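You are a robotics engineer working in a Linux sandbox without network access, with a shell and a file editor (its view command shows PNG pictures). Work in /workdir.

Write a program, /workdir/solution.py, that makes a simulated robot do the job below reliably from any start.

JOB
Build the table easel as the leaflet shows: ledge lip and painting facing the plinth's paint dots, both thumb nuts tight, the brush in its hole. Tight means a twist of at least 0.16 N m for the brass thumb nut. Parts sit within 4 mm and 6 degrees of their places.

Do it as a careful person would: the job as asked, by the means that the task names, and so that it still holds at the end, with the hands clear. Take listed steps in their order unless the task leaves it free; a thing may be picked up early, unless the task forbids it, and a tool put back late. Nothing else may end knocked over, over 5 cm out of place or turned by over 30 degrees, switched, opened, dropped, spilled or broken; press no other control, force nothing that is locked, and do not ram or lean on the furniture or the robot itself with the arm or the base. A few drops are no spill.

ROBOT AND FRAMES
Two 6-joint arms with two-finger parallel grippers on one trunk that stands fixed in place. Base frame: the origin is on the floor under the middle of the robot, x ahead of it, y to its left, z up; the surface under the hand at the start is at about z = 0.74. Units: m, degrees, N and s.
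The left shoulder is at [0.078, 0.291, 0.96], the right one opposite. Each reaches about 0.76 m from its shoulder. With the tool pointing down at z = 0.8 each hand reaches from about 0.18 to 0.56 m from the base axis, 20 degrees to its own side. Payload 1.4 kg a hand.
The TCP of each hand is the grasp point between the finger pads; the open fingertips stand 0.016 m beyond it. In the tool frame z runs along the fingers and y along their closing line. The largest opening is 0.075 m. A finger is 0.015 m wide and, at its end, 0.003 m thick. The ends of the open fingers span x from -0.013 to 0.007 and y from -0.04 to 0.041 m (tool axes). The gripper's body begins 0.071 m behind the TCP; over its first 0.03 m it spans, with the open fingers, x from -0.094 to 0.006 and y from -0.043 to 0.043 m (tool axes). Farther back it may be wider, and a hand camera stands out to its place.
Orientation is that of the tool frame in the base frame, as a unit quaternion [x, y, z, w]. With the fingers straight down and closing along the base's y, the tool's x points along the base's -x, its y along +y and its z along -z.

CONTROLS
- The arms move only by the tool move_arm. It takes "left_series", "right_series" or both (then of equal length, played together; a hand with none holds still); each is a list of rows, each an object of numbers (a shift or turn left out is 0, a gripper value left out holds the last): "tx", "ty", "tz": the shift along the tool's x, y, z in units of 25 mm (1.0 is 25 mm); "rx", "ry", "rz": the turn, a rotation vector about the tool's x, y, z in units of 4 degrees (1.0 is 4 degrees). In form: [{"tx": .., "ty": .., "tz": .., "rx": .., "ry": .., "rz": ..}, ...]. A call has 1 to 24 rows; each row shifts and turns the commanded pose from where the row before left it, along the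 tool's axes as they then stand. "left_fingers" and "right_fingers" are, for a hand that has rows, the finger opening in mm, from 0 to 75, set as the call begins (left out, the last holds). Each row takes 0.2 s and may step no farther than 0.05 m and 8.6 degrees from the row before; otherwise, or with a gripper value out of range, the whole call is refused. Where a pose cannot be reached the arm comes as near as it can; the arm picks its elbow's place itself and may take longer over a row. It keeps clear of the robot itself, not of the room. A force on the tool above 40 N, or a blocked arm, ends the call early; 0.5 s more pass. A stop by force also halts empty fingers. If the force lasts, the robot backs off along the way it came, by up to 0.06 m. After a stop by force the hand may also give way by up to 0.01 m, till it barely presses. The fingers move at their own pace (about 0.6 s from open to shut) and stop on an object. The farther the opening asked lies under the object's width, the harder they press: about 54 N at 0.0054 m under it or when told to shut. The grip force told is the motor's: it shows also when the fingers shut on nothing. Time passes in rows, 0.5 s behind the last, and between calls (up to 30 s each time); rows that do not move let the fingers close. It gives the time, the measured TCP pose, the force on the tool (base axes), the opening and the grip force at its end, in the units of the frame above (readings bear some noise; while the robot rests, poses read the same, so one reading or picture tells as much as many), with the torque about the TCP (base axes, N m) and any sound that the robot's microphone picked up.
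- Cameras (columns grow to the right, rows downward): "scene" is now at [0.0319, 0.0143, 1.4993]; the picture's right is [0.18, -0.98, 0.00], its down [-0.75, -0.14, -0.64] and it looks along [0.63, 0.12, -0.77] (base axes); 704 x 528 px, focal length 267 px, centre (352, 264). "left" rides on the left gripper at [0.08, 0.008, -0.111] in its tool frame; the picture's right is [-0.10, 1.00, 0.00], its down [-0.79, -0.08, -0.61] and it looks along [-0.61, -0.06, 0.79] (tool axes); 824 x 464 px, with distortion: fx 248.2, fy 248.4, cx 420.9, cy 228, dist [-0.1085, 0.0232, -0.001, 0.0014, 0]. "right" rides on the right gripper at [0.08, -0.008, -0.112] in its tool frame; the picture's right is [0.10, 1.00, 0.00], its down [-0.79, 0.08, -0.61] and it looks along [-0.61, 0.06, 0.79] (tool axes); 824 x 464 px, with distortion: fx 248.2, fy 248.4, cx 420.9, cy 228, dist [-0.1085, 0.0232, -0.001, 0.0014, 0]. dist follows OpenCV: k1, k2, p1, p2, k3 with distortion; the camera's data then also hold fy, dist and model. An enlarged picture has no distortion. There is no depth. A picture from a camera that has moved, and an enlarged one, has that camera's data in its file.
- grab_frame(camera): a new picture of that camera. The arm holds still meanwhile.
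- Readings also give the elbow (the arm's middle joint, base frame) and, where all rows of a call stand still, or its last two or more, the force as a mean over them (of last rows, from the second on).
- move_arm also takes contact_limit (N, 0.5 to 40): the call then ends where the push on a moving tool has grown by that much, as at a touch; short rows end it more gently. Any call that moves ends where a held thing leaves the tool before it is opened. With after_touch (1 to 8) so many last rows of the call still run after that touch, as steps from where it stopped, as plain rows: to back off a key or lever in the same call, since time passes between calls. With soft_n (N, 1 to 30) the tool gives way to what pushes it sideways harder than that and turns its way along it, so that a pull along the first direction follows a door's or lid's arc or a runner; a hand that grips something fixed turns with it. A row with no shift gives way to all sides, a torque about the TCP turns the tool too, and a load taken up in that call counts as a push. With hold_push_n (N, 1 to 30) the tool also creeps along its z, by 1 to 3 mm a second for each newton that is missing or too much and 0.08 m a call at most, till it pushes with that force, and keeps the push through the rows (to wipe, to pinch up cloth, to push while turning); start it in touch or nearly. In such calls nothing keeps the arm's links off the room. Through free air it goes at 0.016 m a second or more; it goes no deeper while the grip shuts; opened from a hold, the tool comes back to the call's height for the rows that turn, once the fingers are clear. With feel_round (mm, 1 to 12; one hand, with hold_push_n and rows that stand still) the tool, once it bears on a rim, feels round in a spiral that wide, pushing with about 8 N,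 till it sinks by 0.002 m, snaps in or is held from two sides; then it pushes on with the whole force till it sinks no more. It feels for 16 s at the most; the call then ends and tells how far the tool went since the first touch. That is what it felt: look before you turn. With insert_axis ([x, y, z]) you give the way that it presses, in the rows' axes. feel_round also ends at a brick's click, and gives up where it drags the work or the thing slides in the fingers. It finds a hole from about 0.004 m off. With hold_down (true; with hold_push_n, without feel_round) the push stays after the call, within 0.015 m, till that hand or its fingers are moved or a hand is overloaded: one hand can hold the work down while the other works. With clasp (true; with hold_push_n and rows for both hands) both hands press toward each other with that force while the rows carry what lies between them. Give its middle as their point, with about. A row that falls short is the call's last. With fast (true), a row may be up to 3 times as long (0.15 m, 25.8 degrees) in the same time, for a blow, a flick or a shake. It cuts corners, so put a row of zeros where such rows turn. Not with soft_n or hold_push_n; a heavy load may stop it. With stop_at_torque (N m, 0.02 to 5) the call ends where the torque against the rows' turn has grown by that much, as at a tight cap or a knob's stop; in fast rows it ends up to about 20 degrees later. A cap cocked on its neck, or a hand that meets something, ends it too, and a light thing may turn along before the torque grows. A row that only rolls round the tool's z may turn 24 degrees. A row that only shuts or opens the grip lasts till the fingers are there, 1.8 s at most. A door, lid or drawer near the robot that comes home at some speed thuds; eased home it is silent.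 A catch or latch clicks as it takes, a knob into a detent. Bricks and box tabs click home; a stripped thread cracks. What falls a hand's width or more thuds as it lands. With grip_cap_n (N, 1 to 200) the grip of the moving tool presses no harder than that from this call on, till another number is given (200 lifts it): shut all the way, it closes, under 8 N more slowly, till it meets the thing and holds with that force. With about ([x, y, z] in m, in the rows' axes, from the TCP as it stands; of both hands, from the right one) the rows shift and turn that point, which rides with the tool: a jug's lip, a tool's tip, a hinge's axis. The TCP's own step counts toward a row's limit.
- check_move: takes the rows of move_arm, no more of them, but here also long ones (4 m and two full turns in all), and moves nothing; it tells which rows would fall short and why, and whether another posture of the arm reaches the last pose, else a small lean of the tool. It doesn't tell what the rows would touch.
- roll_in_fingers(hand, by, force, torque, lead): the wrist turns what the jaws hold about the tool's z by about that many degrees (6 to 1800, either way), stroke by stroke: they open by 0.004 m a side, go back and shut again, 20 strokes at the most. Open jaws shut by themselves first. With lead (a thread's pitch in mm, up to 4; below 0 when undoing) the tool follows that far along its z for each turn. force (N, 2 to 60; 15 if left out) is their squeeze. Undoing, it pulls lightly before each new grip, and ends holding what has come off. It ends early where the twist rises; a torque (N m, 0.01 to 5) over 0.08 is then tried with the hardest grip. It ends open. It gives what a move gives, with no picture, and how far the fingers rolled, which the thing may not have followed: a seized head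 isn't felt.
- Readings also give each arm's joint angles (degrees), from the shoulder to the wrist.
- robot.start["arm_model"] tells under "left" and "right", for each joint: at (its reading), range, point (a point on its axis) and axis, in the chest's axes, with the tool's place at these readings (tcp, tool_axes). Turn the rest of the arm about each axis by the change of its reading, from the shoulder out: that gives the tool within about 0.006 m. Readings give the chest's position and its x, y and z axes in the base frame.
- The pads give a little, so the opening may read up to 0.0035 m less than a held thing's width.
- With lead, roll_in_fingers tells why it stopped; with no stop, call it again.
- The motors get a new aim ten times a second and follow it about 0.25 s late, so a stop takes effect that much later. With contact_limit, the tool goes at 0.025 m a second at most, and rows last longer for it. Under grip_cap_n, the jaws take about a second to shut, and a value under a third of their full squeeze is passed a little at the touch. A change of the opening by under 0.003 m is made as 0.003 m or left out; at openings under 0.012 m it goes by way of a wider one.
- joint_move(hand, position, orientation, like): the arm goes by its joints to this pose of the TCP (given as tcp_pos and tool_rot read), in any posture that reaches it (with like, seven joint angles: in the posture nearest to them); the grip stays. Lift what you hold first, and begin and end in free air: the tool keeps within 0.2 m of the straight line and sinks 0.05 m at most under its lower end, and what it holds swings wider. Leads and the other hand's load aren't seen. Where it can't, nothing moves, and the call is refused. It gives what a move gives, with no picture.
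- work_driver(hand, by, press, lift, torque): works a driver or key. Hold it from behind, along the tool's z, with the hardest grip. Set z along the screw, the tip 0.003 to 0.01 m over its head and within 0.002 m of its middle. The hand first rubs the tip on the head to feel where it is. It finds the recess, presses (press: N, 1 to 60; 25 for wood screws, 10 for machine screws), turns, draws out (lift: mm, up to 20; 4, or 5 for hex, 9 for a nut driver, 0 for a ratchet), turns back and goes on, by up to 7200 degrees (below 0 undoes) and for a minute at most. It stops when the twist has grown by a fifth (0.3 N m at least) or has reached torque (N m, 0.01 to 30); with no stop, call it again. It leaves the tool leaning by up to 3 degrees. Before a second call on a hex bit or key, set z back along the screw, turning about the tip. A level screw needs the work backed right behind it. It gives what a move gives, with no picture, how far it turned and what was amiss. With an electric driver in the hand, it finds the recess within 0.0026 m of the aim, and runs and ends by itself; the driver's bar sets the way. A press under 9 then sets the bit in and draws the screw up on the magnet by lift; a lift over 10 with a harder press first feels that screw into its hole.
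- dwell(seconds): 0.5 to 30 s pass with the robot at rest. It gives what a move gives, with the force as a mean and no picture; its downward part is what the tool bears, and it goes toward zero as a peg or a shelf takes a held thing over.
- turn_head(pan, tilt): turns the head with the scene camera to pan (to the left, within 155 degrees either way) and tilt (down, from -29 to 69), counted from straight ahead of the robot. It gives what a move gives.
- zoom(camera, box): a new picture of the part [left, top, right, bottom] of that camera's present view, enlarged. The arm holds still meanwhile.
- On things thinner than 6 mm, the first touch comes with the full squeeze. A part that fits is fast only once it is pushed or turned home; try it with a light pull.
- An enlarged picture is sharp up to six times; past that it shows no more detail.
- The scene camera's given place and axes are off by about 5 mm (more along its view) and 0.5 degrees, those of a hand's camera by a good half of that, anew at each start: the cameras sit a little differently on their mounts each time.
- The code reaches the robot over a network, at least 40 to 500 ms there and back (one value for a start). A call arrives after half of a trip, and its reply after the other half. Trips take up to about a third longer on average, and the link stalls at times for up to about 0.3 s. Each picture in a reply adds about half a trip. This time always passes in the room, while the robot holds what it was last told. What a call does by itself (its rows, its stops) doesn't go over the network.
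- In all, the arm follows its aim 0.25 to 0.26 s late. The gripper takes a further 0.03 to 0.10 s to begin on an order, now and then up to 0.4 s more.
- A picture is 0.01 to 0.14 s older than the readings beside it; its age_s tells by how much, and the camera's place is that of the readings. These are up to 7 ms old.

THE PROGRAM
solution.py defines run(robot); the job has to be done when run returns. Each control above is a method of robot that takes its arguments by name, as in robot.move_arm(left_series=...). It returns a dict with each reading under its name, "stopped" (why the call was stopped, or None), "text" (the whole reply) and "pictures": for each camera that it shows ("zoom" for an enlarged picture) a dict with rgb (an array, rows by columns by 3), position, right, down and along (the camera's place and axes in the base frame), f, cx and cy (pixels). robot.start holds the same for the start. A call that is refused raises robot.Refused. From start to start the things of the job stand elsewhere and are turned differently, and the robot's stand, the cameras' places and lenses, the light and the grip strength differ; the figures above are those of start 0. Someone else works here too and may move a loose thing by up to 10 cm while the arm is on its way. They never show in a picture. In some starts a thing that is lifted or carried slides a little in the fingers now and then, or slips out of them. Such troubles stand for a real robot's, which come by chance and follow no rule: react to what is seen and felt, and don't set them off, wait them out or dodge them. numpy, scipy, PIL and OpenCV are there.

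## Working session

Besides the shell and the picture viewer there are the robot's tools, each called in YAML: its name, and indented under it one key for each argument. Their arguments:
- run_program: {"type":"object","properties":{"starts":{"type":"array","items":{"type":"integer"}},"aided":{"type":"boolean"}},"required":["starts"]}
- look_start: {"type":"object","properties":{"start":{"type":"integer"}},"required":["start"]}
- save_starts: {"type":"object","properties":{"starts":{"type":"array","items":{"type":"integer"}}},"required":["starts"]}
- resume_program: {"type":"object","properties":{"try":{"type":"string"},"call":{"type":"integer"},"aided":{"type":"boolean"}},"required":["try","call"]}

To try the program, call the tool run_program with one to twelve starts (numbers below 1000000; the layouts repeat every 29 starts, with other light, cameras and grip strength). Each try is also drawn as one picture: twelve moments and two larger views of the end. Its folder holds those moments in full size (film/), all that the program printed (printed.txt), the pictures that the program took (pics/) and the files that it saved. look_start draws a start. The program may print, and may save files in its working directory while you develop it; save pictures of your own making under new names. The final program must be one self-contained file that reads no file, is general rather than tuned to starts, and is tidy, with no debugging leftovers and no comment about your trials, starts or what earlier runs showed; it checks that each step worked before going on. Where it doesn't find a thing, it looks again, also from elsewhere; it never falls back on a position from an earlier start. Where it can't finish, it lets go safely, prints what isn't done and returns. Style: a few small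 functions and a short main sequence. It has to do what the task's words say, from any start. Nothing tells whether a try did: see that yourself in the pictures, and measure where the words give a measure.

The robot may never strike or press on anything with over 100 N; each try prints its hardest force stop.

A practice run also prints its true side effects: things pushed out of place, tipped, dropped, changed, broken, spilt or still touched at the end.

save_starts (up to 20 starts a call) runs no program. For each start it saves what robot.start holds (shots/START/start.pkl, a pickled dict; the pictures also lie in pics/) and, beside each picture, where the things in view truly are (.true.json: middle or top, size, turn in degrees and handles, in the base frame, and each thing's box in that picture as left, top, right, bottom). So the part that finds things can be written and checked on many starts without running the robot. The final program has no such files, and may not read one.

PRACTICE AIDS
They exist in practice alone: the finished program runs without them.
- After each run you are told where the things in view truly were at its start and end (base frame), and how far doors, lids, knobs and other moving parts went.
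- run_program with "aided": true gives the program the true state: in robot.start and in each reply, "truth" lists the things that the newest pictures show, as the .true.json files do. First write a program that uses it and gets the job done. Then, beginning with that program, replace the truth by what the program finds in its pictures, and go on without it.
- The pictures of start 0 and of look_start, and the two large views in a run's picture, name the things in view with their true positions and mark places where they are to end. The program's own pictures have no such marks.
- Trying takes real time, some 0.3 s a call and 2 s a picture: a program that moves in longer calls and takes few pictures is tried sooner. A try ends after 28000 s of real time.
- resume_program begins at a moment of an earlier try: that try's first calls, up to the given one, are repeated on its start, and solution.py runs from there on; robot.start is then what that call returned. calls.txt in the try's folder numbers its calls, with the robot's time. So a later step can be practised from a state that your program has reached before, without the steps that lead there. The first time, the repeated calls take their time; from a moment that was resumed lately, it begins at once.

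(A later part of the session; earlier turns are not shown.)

View /tmp/m.png

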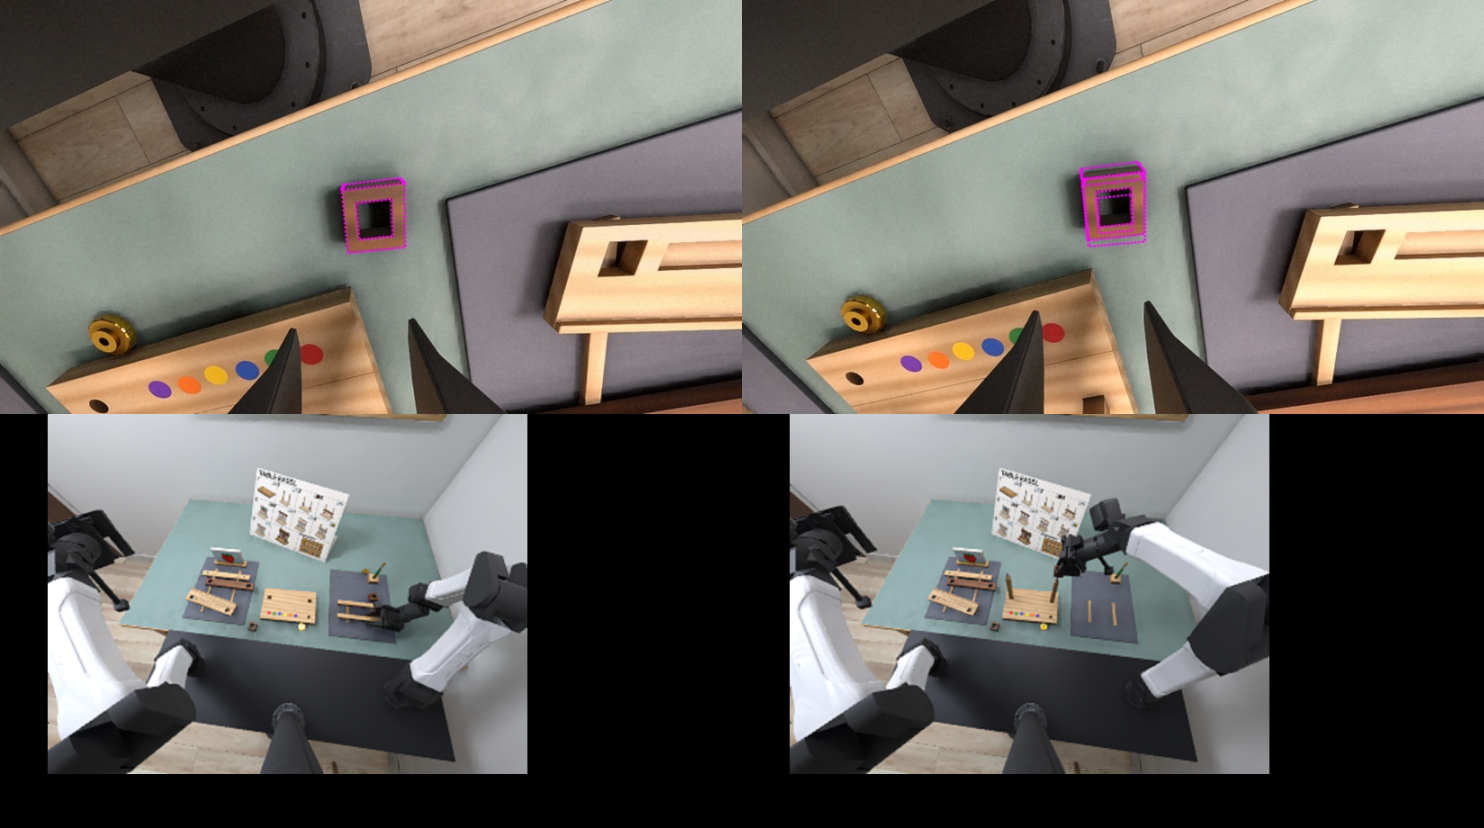

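```bash
cd /workdir; p(){ echo "=== $1"; awk -F'[][ ]' -v a=$2 -v b=$3 '{ if ($2>=a && $2<=b) print }' runs/043_start$1/log.txt | grep -v "$4" | cut -c1-150; }; p 149 470 560 "  obs\|settle"; p 154 168 180 "obs plinth" ;p 154 420 452 "obs plinth"; p 155 134 195 "  obs\|settle"; p 161 135 175 "obs plinth\|settle"
```

```text
=== 149
[470 754s]   press [16] {} -> [1.7 -5.2 23.3] [1.5 0.5 -0.2] [1.5, 0.2, 2.7]
[473 754s]   inspect rail 3 [1.6 -1.2 23.1] [1.9 0.5 0.5]
[480 763s]   inspect rail 3 [-1.2 -0.0 29.6] [-0.2 -0.2 -0.4]
[487 772s]   inspect rail 3 [0.7 0.2 31.1] [-0.1 0.0 0.5]
[488 776s]   press [16] {} -> [2.1 -5.6 22.8] [2.2 0.9 0.0] [1.1, 2.0, 3.4]
[489 781s]   rub [22.8 4.0] -> [0.8 -4.6 24.8] [0.8 0.1 -0.1] [2.1, 0.2, 2.0]
[490 783s]   press [16] {} -> [2.6 -7.0 22.6] [2.3 0.8 0.0] [1.7, 0.5, 4.5]
[493 783s]   inspect rail 3 [1.9 -4.7 22.5] [2.5 0.9 0.8]
[502 795s]   inspect rail 3 [-1.1 -0.4 28.8] [-0.1 -0.3 -1.2]
[506 798s]   inspect rail 3 [0.3 -0.1 29.8] [-0.2 -0.2 -0.0]
[507 802s]   press [16] {} -> [1.9 -3.6 24.3] [1.3 0.5 -0.2] [1.2, 0.0, 3.7]
[508 807s]   rub [24.3 5.0] -> [0.5 -1.0 25.4] [0.2 0.3 -0.0] [1.8, 0.0, 2.1]
[509 809s]   press [16] {} -> [4.6 -1.1 25.8] [0.7 1.6 0.1] [4.3, -0.4, 7.7]
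[512 809s]   inspect rail 3 [3.8 -2.9 25.4] [0.8 1.6 0.3]
[517 813s]   inspect rail 3 [-0.2 -0.9 31.6] [-0.0 0.1 -0.4]
[518 817s]   press [16] {} -> [2.5 -3.7 23.8] [1.4 0.7 -0.1] [-0.3, 0.1, 2.8]
[519 822s]   rub [23.8 6.0] -> [0.5 -2.8 24.8] [0.4 0.3 -0.3] [2.6, -0.4, 2.1]
[520 824s]   press [16] {} -> [1.6 -5.4 23.0] [1.7 0.6 -0.2] [1.9, 0.0, 3.5]
[523 824s]   inspect rail 3 [1.4 -4.1 23.0] [2.0 0.7 -0.0]
[531 834s]   inspect rail 3 [1.2 -0.2 31.3] [-0.2 0.1 -0.5]
[535 838s]   inspect rail 3 [0.5 0.7 30.2] [-0.2 -0.2 -0.2]
[536 840s]   press [16] {} -> [1.6 -5.9 22.1] [2.2 0.4 -0.4] [2.5, 0.4, 3.8]
[537 846s]   rub [22.1 4.0] -> [-0.3 -4.2 24.2] [0.9 0.4 -0.4] [2.2, 0.6, 0.5]
[538 848s]   press [16] {} -> [1.2 -5.1 23.4] [1.6 0.5 -0.2] [1.8, 0.2, 3.9]
[541 848s]   inspect rail 3 [0.8 -4.2 23.0] [1.8 0.6 0.0]
[550 860s]   inspect rail 3 [-0.7 0.2 30.9] [-0.1 -0.2 -0.5]
[551 863s]   press [16] {} -> [1.7 -5.3 22.3] [1.9 0.5 -0.4] [2.7, 1.6, 3.8]
[552 869s]   rub [22.3 8.0] -> [0.5 -3.0 24.6] [0.6 0.6 -0.3] [2.4, 0.0, 2.9]
[553 870s]   press [16] {} -> [3.7 -2.8 25.0] [0.8 1.6 -0.2] [2.1, 1.5, 7.0]
[556 870s]   inspect rail 3 [4.9 -6.3 24.8] [0.8 1.7 0.1]
[556 870s] TROUBLE the rail does not go in ['run', 'attempt', 'fit', 'insert', 'enter']
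[560 882s] DROP rail [388.4 135.7 974.6 7.1 -0.9 -179.7]
=== 154
[170 266s]   obs upright left v76 OK 0.98 [0.2 0.3 0.0 -0.0 -0.1 0.2] -> [401.7 61.2 849.0]
[170 266s]   obs upright right v77 OK 0.92 [-0.3 0.4 0.4 -0.1 0.1 1.1] -> [401.7 61.2 849.1]
[170 266s]   inspect upright 2 [0.1 0.5 0.1] [-0.1 -0.0 0.4]
[170 266s] SEATED upright [25.2 -84.7 83.1] [-0.2 -0.3 0.1 -0.1 -0.0 0.4]
[170 266s] STEP 6 fit ['spacer'] cpu 39
[170 266s]   choose spacer [383.1 -182.9 760.2] 85.0 5.5 left tilt 50 skew 0
[170 266s]   choose spacer [383.1 -182.9 760.2] -85.0 5.2 right tilt 50 skew 0
[170 266s]   choose spacer [410.0 0.7 752.3] 85.0 6.9 left tilt 35 skew 15
[170 266s]   choose spacer [410.0 0.7 752.3] -85.0 7.7 right tilt 50 skew 15
[170 266s]   choose spacer [383.1 -182.9 760.2] -85.0 5.2 right tilt 50 skew 0
[174 280s]   obs spacer right v78 FAIL 0.24 [0.1 -1.8 4.3 0.1 -0.1 -1.3] -> [383.1 -182.9 760.2]
[174 280s]   search spacer right v78 0.48 [383.1 -182.9 760.2 -0.3 -0.1 -78.6]
[175 280s]   search spacer right v79 0.73 [474.4 -170.7 759.8 2.4 -0.5 7.7]
[176 280s]   search spacer right v80 0.76 [474.7 -170.1 760.1 -0.3 -0.3 6.1]
[176 280s] TROUBLE the spacer was not where it had been ['run', 'attempt', 'fit', 'pick']
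[176 280s]   choose spacer [474.7 -170.1 760.1] 85.0 5.1 left tilt 50 skew 0
[176 280s]   choose spacer [474.7 -170.1 760.1] -85.0 5.2 left tilt 50 skew 0
[176 280s]   choose spacer [410.0 0.7 752.3] 85.0 6.9 left tilt 35 skew 15
[176 280s]   choose spacer [410.0 0.7 752.3] -85.0 5.2 right tilt 50 skew 0
[176 280s]   choose spacer [474.7 -170.1 760.1] 85.0 5.1 left tilt 50 skew 0
=== 154
[420 632s]   obs rail left v194 OK 0.88 [0.6 0.8 -0.6 -0.5 0.1 0.4] -> [399.6 144.2 930.9]
[420 632s]   obs rail right v195 OK 0.83 [1.0 0.1 2.3 0.3 -0.2 -0.2] -> [399.7 144.1 931.6]
[420 632s]   obs rail scene v196 OK 0.91 [-0.7 0.2 -0.8 0.1 0.4 0.2] -> [399.5 144.1 930.7]
[420 632s]   inspect rail 3 [-1.1 0.3 -0.3] [-0.1 -0.1 0.3]
[420 632s] SEATED rail [23.9 0.3 164.7] [1.1 -0.3 -0.3 -0.1 -0.1 0.3]
[420 632s] STEP 12 fasten [1] cpu 84
[420 632s]   choose nut [646.7 -84.6 747.5] 85.0 1.6 right tilt 49 skew 0
[420 632s]   choose nut [646.7 -84.6 747.5] -85.0 1.3 right tilt 35 skew 0
[420 632s]   choose nut [557.0 -194.2 751.7] 85.0 0.8 right tilt 63 skew 0
[420 632s]   choose nut [557.0 -194.2 751.7] -85.0 0.8 right tilt 63 skew 0
[420 632s]   choose nut [557.0 -194.2 751.7] 85.0 0.8 right tilt 63 skew 0
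[424 643s]   obs nut right v197 OK 0.83 [-3.1 -5.6 -3.0 38.0 -30.2 7.9] -> [553.6 -200.3 750.0]
[426 646s]   obs nut right v198 OK 0.75 [0.7 0.4 -1.8 1.8 -0.8 -1.8] -> [554.4 -199.6 748.3]
[428 650s]   settle 1 [5.8 -9.1 12.6] [2.4 1.4 1.7] droop [-2.3 2.7 -0.0 0.0 0.0 0.0]
[430 652s] TROUBLE the nut was not gripped ['attempt', 'fasten', 'fit', 'pick']
[432 655s]   search nut right v199 0.68 [555.7 -199.5 747.1 -8.5 4.3 33.2]
[433 655s]   search nut right v200 0.65 [603.6 -118.0 750.2 -3.0 -8.6 -179.7]
[433 655s]   choose nut [646.8 -84.4 747.5] 85.0 1.6 right tilt 49 skew 0
[433 655s]   choose nut [646.8 -84.4 747.5] -85.0 1.3 right tilt 35 skew 0
[433 655s]   choose nut [603.6 -118.0 750.2] 85.0 0.8 right tilt 56 skew 0
[433 655s]   choose nut [603.6 -118.0 750.2] -85.0 0.5 right tilt 35 skew 0
[433 655s]   choose nut [603.6 -118.0 750.2] 85.0 0.8 right tilt 56 skew 0
[436 661s]   obs nut right v201 FAIL 0.22 [11.2 21.4 5.5 -2.0 -0.7 0.2] -> [603.6 -118.0 750.2]
[436 661s]   search nut right v201 0.54 [603.6 -118.0 750.2 -3.0 -8.6 -179.7]
[437 661s]   search nut right v202 0.78 [554.1 -195.8 748.3 -0.0 -0.2 122.7]
[438 661s]   search nut right v203 0.74 [553.9 -195.9 748.2 -0.1 -0.1 76.0]
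[438 661s] TROUBLE the nut was not where it had been ['attempt', 'fasten', 'fit', 'pick']
[438 661s]   choose nut [646.8 -84.4 747.5] 85.0 1.6 right tilt 49 skew 0
[438 661s]   choose nut [646.8 -84.4 747.5] -85.0 1.3 right tilt 35 skew 0
[438 661s]   choose nut [553.9 -195.9 748.2] 85.0 1.4 right tilt 49 skew 0
[438 661s]   choose nut [553.9 -195.9 748.2] -85.0 0.5 right tilt 28 skew 0
[438 661s]   choose nut [553.9 -195.9 748.2] -85.0 0.5 right tilt 28 skew 0
[442 675s]   obs nut right v204 OK 0.55 [-1.5 -3.2 1.0 -0.2 -0.0 -0.0] -> [552.6 -198.5 748.4]
[442 675s]   search nut right v204 0.62 [552.6 -198.5 748.4 -0.2 -0.0 76.0]
[444 677s]   obs nut right v205 OK 0.59 [-0.1 3.0 1.3 -0.1 -0.0 0.1] -> [552.6 -197.3 748.3]
[444 677s]   search nut right v205 0.64 [552.6 -197.3 748.3 -0.1 -0.1 76.0]
[446 681s]   settle 1 [-0.2 -0.4 -0.9] [0.2 0.0 0.1] droop [-1.3 2.0 0.8 -0.0 -0.1 -0.0]
[449 685s]   obs nut right v206 OK 0.64 [-0.5 0.2 0.8 0.8 -0.1 -0.1] -> [552.5 -197.6 778.8]
[449 685s] PICKED nut right w 26.0 [-5.1 -1.6 10.4]
[451 691s] DROP nut [540.8 -101.4 879.4 66.3 23.5 -163.0]
[452 692s]    REPLY move_arm None {'heard': 'thud'} [('right', [23.2, 49.6, 0.0, 52.8, 56.2, 90.8, 0.8], [-0.8, -0.4, -1.1])]
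=== 155
[134 250s] DROP upright [387.8 130.8 880.5 4.7 0.2 90.4]
[136 253s] TROUBLE dropped on purpose ['attempt', 'fit', 'insert', 'carry', 'go', '_drop']
[139 255s]   search upright right v62 0.00 None
[141 261s]   search upright scene v63 0.98 [345.6 36.9 774.2 89.8 -7.3 -7.2]
[142 261s]   search upright scene v64 0.87 [345.6 36.8 774.3 89.8 -7.4 -7.1]
[142 261s]   choose upright [345.6 36.8 774.3] 85.0 inf left tilt 45 skew 0
[142 261s]   choose upright [345.6 36.8 774.3] None inf left tilt 45 skew 0
[142 261s]   choose upright [345.6 36.8 774.3] None inf left tilt 45 skew 0
[149 284s] TROUBLE the upright was out of reach ['attempt', 'fit', 'pick', 'make_room', 'fetch']
[150 284s]   search upright left v66 0.65 [315.6 -6.2 774.1 89.1 -14.9 -14.9]
[151 284s]   search upright left v67 0.70 [325.3 21.9 774.2 19.6 117.0 117.0]
[151 284s]   choose upright [325.3 21.9 774.2] 85.0 3.2 left tilt 54 skew 0
[155 297s]   search upright left v68 0.71 [331.9 41.5 774.1 89.1 -14.8 -14.6]
[155 297s]   choose upright [331.9 41.5 774.1] 85.0 4.3 left tilt 65 skew 0
[168 323s] PICKED upright left w 15.1 [-0.2 9.5 40.2]
[168 323s] PICKED upright left w 15.1 [-0.2 9.5 40.2]
[175 343s]   watch right True [134.2 36.7 972.4]
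[178 343s]   inspect upright 2 [-1.6 2.3 33.5] [0.5 0.3 0.4]
[183 348s]   inspect upright 2 [-0.6 -0.0 24.3] [-0.1 0.1 -0.1]
[184 351s]   press [10] {} -> [-0.1 0.1 12.9] [-0.1 0.2 0.0] [0.3, 0.4, 2.4]
[185 357s]   rub [12.9 4.0] -> [-0.1 0.9 13.5] [0.2 0.2 -0.0] [2.7, 1.0, 0.5]
[186 358s]   press [10] {} -> [-0.3 0.2 12.8] [0.0 0.3 0.0] [1.9, 0.7, 3.7]
[189 358s]   inspect upright 2 [-0.6 -0.4 13.2] [0.1 0.3 -0.1]
[190 362s]   press [-1.8 0.0 0.0] {} -> [-0.0 -4.2 12.4] [-1.3 0.2 0.4] [-1.4, 2.1, 6.7]
[191 365s]   press [4.4 2.0 2.0] {} -> [-0.1 -2.4 12.5] [-0.9 0.1 0.4] [-0.2, 0.2, 5.5]
[192 369s]   press [4.5 4.0 2.0] {} -> [-1.0 -1.3 11.8] [-0.6 0.0 0.1] [-1.2, -0.5, 6.7]
[193 372s]   press [3.8 6.0 2.0] {} -> [-1.4 -0.8 11.0] [-0.6 0.4 0.4] [0.0, 0.9, 8.6]
[193 372s] TROUBLE the upright binds ['run', 'attempt', 'fit', 'insert', 'lower']
=== 161
[135 228s] DROP upright [541.0 -178.5 912.1 47.0 -6.4 51.3]
[137 230s] TROUBLE dropped on purpose ['attempt', 'fit', 'insert', 'carry', 'go', '_drop']
[140 232s]   search upright right v61 0.65 [570.9 -138.8 771.5 64.9 -76.0 -76.7]
[141 232s]   search upright right v62 0.75 [553.5 -135.8 771.3 65.2 -75.9 -77.1]
[141 232s]   choose upright [553.5 -135.8 771.3] 85.0 inf left tilt 45 skew 0
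[141 232s]   choose upright [553.5 -135.8 771.3] None inf left tilt 45 skew 0
[141 232s]   choose upright [553.5 -135.8 771.3] None inf left tilt 45 skew 0
[141 232s]   choose upright [553.5 -135.8 771.3] None inf left tilt 45 skew 0
[141 232s]   choose upright [553.5 -135.8 771.3] None inf left tilt 45 skew 0
[141 232s]   choose upright [553.5 -135.8 771.3] None inf left tilt 45 skew 0
[144 238s]   obs upright right v63 OK 0.59 [9.5 2.3 -10.2 -1.1 1.0 0.0] -> [562.5 -134.4 766.8]
[147 246s] TROUBLE the upright was out of reach ['attempt', 'fit', 'pick', 'make_room', 'fetch']
[148 246s]   search upright right v64 0.55 [600.3 -145.4 756.4 66.8 73.0 72.6]
[149 246s]   search upright right v65 0.74 [590.5 -146.0 757.0 66.5 72.9 72.5]
[149 246s]   choose upright [590.5 -146.0 757.0] 85.0 inf left tilt 45 skew 0
[149 246s]   choose upright [590.5 -146.0 757.0] None inf left tilt 45 skew 0
[149 246s]   choose upright [590.5 -146.0 757.0] None inf left tilt 45 skew 0
[149 246s]   choose upright [590.5 -146.0 757.0] None inf left tilt 45 skew 0
[149 246s]   choose upright [590.5 -146.0 757.0] None inf left tilt 45 skew 0
[149 246s]   choose upright [590.5 -146.0 757.0] None inf left tilt 45 skew 0
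[152 252s]   obs upright right v66 OK 0.83 [0.6 -1.3 1.0 -0.2 -0.4 -0.2] -> [590.4 -146.6 757.5]
[155 260s] TROUBLE the upright was out of reach ['attempt', 'fit', 'pick', 'make_room', 'fetch']
[156 260s]   search upright right v67 0.79 [502.9 -155.6 756.3 72.2 -64.2 -63.4]
[157 260s]   search upright right v68 0.80 [502.6 -155.4 756.3 72.2 -64.2 -63.4]
[157 260s]   choose upright [502.6 -155.4 756.3] 85.0 inf left tilt 45 skew 0
[157 260s]   choose upright [502.6 -155.4 756.3] None inf left tilt 45 skew 0
[157 260s]   choose upright [502.6 -155.4 756.3] None inf left tilt 45 skew 0
[157 260s]   choose upright [502.6 -155.4 756.3] None inf left tilt 45 skew 0
[157 260s]   choose upright [502.6 -155.4 756.3] None inf left tilt 45 skew 0
[157 260s]   choose upright [502.6 -155.4 756.3] None inf left tilt 45 skew 0
[160 265s]   obs upright right v69 OK 0.69 [-0.5 -1.7 -0.8 -0.3 -0.5 0.2] -> [502.4 -156.5 755.6]
[164 275s] TROUBLE the upright was out of reach ['attempt', 'fit', 'pick', 'make_room', 'fetch']
[165 275s]   search upright right v70 0.94 [508.7 -152.0 755.8 64.3 76.4 76.1]
[166 275s]   search upright right v71 0.81 [508.8 -151.9 756.1 64.1 76.5 76.0]
[166 275s]   choose upright [508.8 -151.9 756.1] 85.0 inf left tilt 45 skew 0
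[166 275s]   choose upright [508.8 -151.9 756.1] None 5.6 right tilt 100 skew 0
[169 282s]   obs upright right v72 OK 0.85 [-2.8 0.9 1.1 1.5 0.0 0.1] -> [507.6 -151.1 756.0]
[171 284s]   obs upright right v73 OK 0.85 [-1.2 0.1 0.9 0.8 0.1 -0.1] -> [507.3 -151.0 756.1]
```

```bash
cd /workdir; wc -l src/*.py; cat src/a_geometry.py src/b_shapes.py
```

```text
    92 src/a_geometry.py
   180 src/b_shapes.py
   175 src/c_vision.py
   228 src/d_world.py
   231 src/e_arm.py
   160 src/f_plan.py
   213 src/g_bench.py
   196 src/h_skills.py
   176 src/i_fit.py
   183 src/j_job.py
   142 src/z_debug.py
  1976 total
"""Builds the table easel.

Lengths are in mm and angles in degrees; a pose is a 4 x 4 matrix. The parts are found by fitting
their outlines to the pictures, and the same fits calibrate the soft arms against the plinth.
"""
import contextlib
import functools
import itertools

import cv2
import numpy as np
from numpy.linalg import inv, norm
from scipy.spatial import ConvexHull
from scipy.spatial.transform import Rotation

cv2.setNumThreads(1)
rng = np.random.default_rng(0)
UP = np.eye(4)


class Trouble(Exception):
    """A step did not work."""


class NoWay(Trouble):
    """A place cannot be reached without a collision."""


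# ---------------------------------------------------------------- poses

def shift(x=0.0, y=0.0, z=0.0):
    x, y, z = np.broadcast_arrays(x, y, z)
    T = np.zeros(x.shape + (4, 4)) + np.eye(4)
    T[..., 0, 3], T[..., 1, 3], T[..., 2, 3] = x, y, z
    return T


def turn(axis, angle):
    i, j = {'x': (1, 2), 'y': (2, 0), 'z': (0, 1)}[axis]
    a = np.radians(angle)
    T = np.zeros(np.shape(a) + (4, 4)) + np.eye(4)
    T[..., i, i] = T[..., j, j] = np.cos(a)
    T[..., j, i], T[..., i, j] = np.sin(a), -np.sin(a)
    return T


def pose(place, rotation):
    T = shift(*np.moveaxis(np.asarray(place, float), -1, 0))
    T[..., :3, :3] = rotation.as_matrix()
    return T


def twist(v):
    """The pose of a shift v[:3] and a rotation vector v[3:]."""
    v = np.array(v, float)
    return pose(v[..., :3], Rotation.from_rotvec(v[..., 3:], degrees=True))


def untwist(T):
    return np.concatenate([T[..., :3, 3], Rotation.from_matrix(T[..., :3, :3]).as_rotvec(degrees=True)], -1)


def apply(T, points):
    return points @ np.swapaxes(T[..., :3, :3], -1, -2) + T[..., None, :3, 3]


def between(A, B, steps):
    """Poses on the straight way from A (left out) to B."""
    return A @ twist(np.linspace(0, 1, steps + 1)[1:, None] * untwist(inv(A) @ B))


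def products(*lists):
    """Every product of one pose from each list."""
    out = np.eye(4)[None]
    for poses in lists:
        out = (out[:, None] @ np.reshape(poses, (1, -1, 4, 4))).reshape(-1, 4, 4)
    return out


def pointing(heading, tilt):
    """Tool orientations: fingers down, then swung by tilt toward the heading."""
    return products(turn('z', heading), turn('y', 180 - np.asarray(tilt, float)))


def yaw(T):
    return np.degrees(np.arctan2(T[1, 0] - T[0, 1], T[0, 0] + T[1, 1]))


def lean(T):
    return np.degrees(np.arccos(np.clip(T[..., 2, 2], -1, 1)))


# ---------------------------------------------------------------- shapes

def some(items, count):
    return items[np.linspace(0, len(items) - 1, min(count, len(items))).astype(int)]


def square(x, y, half_x, half_y=None):
    return np.array([[-1, -1], [1, -1], [1, 1], [-1, 1]]) * [half_x, half_y or half_x] + [x, y]


def circle(x, y, radius, corners=24):
    a = np.arange(corners) * 2 * np.pi / corners
    return np.c_[np.cos(a), np.sin(a)] * radius + [x, y]


def level(outline, *heights):
    return np.vstack([np.c_[outline, np.full(len(outline), z)] for z in heights])


def box(x, y, z):
    return np.array(list(itertools.product(x, y, z)), float)


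class Shape:
    """Convex solids with points along their edges, and spots whose colour is known."""

    def __init__(self, spacing=3.0):
        self.spacing, self.solids, self.corners = spacing, [], np.zeros((0, 3))
        self.edges = np.zeros((0, 5, 3))  # point, direction, the normals of both faces, number of the feature
        self.features, self.plain = 0, []  # plain: patches of points where no hole is to be seen
        self.spots, self.spot_colours = np.zeros((0, 2, 3)), np.zeros(0, int)  # point and normal

    def _edge(self, a, b, normals):
        count = max(1, round(norm(b - a) / self.spacing))
        rows = [[a + (b - a) * (i + 0.5) / count, (b - a) / norm(b - a), *normals, [self.features] * 3]
                for i in range(count)]
        self.edges = np.concatenate([self.edges, rows])

    def paint(self, points, normal, colour):
        if colour:
            self.spots = np.concatenate([self.spots, [[p, normal] for p in points]])
            self.spot_colours = np.r_[self.spot_colours, [COLOURS.index(colour)] * len(points)]
        return self

    def solid(self, corners, colour=None):
        hull, self.features = ConvexHull(corners), self.features + 1
        normals = hull.equations[:, :3]
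        self.solids.append(np.unique(hull.equations.round(5), axis=0))
        for i, (triangle, neighbours) in enumerate(zip(hull.simplices, hull.neighbors)):
            for k, j in enumerate(neighbours):
                if j > i and normals[i] @ normals[j] < 0.9999:
                    self._edge(*corners[np.delete(triangle, k)], normals[[i, j]])
            a, b, c = corners[triangle]
            count = int(norm(np.cross(b - a, c - a)) / (16 * self.spacing ** 2) + rng.random())
            if count:
                self.paint(rng.dirichlet([2, 2, 2], count) @ [a, b, c], normals[i], colour)
        self.planes = np.vstack(self.solids)
        self.firsts = np.cumsum([0] + [len(s) for s in self.solids[:-1]])
        thinned = np.unique((self.edges[:, 0] / max(5, self.spacing)).round(), axis=0, return_index=True)[1]
        self.corners = np.vstack([self.corners, corners])
        self.points = np.vstack([some(self.corners, 80), self.edges[thinned, 0]])
        self.low, self.high = self.corners.min(0), self.corners.max(0)
        return self

    def mark(self, outline, z, colour='dark', facing=1):
        """A hole, groove or dot in a level face."""
        ring, normal = level(outline, z), np.array([0, 0, facing])
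        self.features += 1
        for a, b in zip(ring, np.roll(ring, -1, 0)):
            self._edge(a, b, [normal, normal])
        keep = ~np.all((self.spots[:, 0] > ring.min(0) - 1) & (self.spots[:, 0] < ring.max(0) + 1), 1)
        self.spots, self.spot_colours = self.spots[keep], self.spot_colours[keep]
        inner = ring[::max(1, len(ring) // 4)]
        self.paint(ring.mean(0) + 0.35 * (inner - ring.mean(0)), normal, colour)
        return self

    def distance(self, points):
        """About how far points lie outside the shape (below 0: inside)."""
        heights = points @ self.planes[:, :3].T + self.planes[:, 3]
        return np.maximum.reduceat(heights, self.firsts, -1).min(-1)

    def hides(self, eye, points, grow):
        """Whether the shape, grown a little, stands between the eye and each point."""
        here = points @ self.planes[:, :3].T + self.planes[:, 3] - grow
        there = self.planes[:, :3] @ eye + self.planes[:, 3] - grow
        crossing = here / (here - there + 1e-9)
        enters = np.maximum.reduceat(np.where(here > 0, np.where(there > 0, 2, crossing), 0), self.firsts, 1)
        leaves = np.minimum.reduceat(np.where((there > 0) & (here <= 0), crossing, 1), self.firsts, 1)
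        return ((enters < leaves) & (leaves < 1)).any(1)


COLOURS = ['dark', 'wood', 'walnut', 'brass', 'polished', 'green', 'red', 'board']
TABLE = 740.0
POST_X, POST_Y, BRUSH_HOLE = 25.0, 85.0, (-45.0, -85.0)


def plinth_shape():
    shape = Shape(4).solid(box((-70, 70), (-110, 110), (-25.5, 0)), 'wood').mark(circle(*BRUSH_HOLE, 6.65, 16), 0)
    for y in (-POST_Y, POST_Y):
        shape.mark(square(POST_X, y, 8.3), 0)
    for i, colour in enumerate(['red', 'green', None, None, None, None]):
        shape.mark(circle(-43.5 - 2.3 * (i % 2), 76.7 - 21.7 * i, 7.9, 12), 0, colour)
    return shape


def bar_shape(x, half_height, hole, colour):
    shape = Shape().solid(box(x, (-108, 108), (0.4 - half_height, half_height)), colour)
    for y in (-POST_Y, POST_Y):
        shape.mark(hole + [0, y], half_height).mark(hole + [0, y], -half_height, facing=-1)
    return shape


def board_shape(x, y, *fittings):
    """A board whose middle lies at x, y from the canvas or brush that stands on it."""
    shape = Shape(6).solid(box((x - 160, x + 160), (y - 130, y + 130), (0.5, 8)), 'board')
    for corners in fittings:
        shape.solid(corners + [x, y, 0], 'wood')
    return shape


def lathe(shape, colour, *profile, corners=16):
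    """Adds a round solid, given as pairs of height and radius."""
    return shape.solid(np.vstack([level(circle(0, 0, r, corners), z) for z, r in profile]), colour)


def spacer_shape():
    shape = Shape(2).solid(level(square(0, 0, 14.85), -11.5, 12), 'walnut')
    shape.plain = apply(turn('z', [0, 90, 180, 270]), box([15], np.linspace(-10, 10, 6), np.linspace(-7.5, 7.5, 5)))
    return shape.mark(square(0, 0, 8.6), 12).mark(square(0, 0, 8.6), -12, facing=-1)


def nut_shape():
    shape = lathe(Shape(2), 'brass', (-2.5, 13.2), (-1.5, 13.8), (6.4, 13.8), (7.5, 13.2), corners=24)
    lathe(shape, 'brass', (-7.5, 7.8), (-2.5, 7.8))
    shape.spot_colours[abs(shape.spots[:, 1, 2]) > 0.9] = COLOURS.index('polished')
    return shape.mark(circle(0, 0, 3.25, 16), 7.5).mark(circle(0, 0, 3.25, 16), -7.5, facing=-1)


@functools.cache
def hand_shape(opening):
    """Fingers, body, motor and camera, in the tool frame."""
    shape = Shape(7)
    for side in (-1, 1):
        sections = [((-2, 6), 3, 16), ((-16, 7), 7, 0), ((-88, 7), 30, -58)]
        rings = [box(x, side * (opening / 2 + np.array([0, thick])), [z]) for x, thick, z in sections]
        shape.solid(np.vstack(rings[:2])).solid(np.vstack(rings[1:]))
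    wide = max(45, opening / 2 + 35)
    shape.solid(box((-94, 7), (-wide, wide), (-101, -58))).solid(level(circle(-44, 0, 35, 8), -200, -101))
    return shape.solid(box((-10, 90), (-14, 14), (-140, -126))).solid(box((79, 105), (-21, 21), (-140, -112)))


LINKS = [Shape(20).solid(box((-42, 42), (-48, 48), (-30, 300))),
         Shape(14).solid(np.vstack([box((-95, 40), (-42, 42), [-30]), box((-95, -25), (-38, 38), [275])])),
         Shape(14).solid(box((-36, 36), (-42, 42), (0, 105)))]
SHAPES = {
    'plinth': plinth_shape(),
    'upright': lathe(Shape().solid(np.vstack([level(square(0, 0, 6.4), -103, 77), level(square(0, 0, 8), -100, 74)]),
                                   'wood'), None, (77, 3), (103, 3), corners=12),
    'spacer': spacer_shape(),
    'ledge': bar_shape((-37.4, 16), 8, square(0, 0, 8.6), 'wood').mark(square(0, 0, 6.75, 66), 8, None)
    .solid(box((-37.4, -32.6), (-108, 108), (8, 12))),
    'canvas': Shape().solid(box((-6, 6), (-65, 65), (-50, 50))).paint(box([-6], (-18, 0, 18), (-8, 4)), [-1, 0, 0], 'red'),
    'clamp bar': bar_shape((-16, 16), 8, square(0, 0, 8.6), 'walnut').mark(square(0, 0, 6.75, 66), -8, None, -1),
    'rail': bar_shape((-12, 12), 5, circle(0, 0, 3.65, 12), 'wood'),
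    'nut': nut_shape(),
    'brush': lathe(lathe(lathe(Shape(3), 'green', (-67.5, 5.8), (-5, 5.8), (28.5, 4.7)), None, (28.5, 4.7), (46.8, 4.5)),
                   None, (46.8, 4.4), (54.5, 5.1), (67.5, 2)),
    'bar board': board_shape(-131, 0, box((-130, 87), (-60, -50), (8, 16)), box((-130, 87), (50, 60), (8, 16)),
                             box((116, 145), (-75, 75), (8, 22))),
    'upright board': board_shape(-120, 60, box((-100, 0), (-50, -40), (8, 16)), box((-100, 0), (50, 60), (8, 16)),
                                 box((100, 140), (-80, -40), (8, 30)), box((118, 122), (18, 22), (8, 18)),
                                 box((118, 122), (88, 92), (8, 18))),
    'room': Shape(500).solid(box((-400, 1200), (-1500, 1500), (-200, 0)))
    .solid(box((-900, 1200), (-900, -680), (0, 1000))),
    'deck': Shape(20).solid(box((-100, 157), (-460, 460), (800, 895))).solid(level(circle(65, 300, 70, 8), 895, 1010))
    .solid(level(circle(65, -300, 70, 8), 895, 1010)),
    'leaflet': Shape(10).solid(np.vstack([box((-96, 96), (-210, 210), [2]), box([36], (-210, 210), [265])])),
}
```

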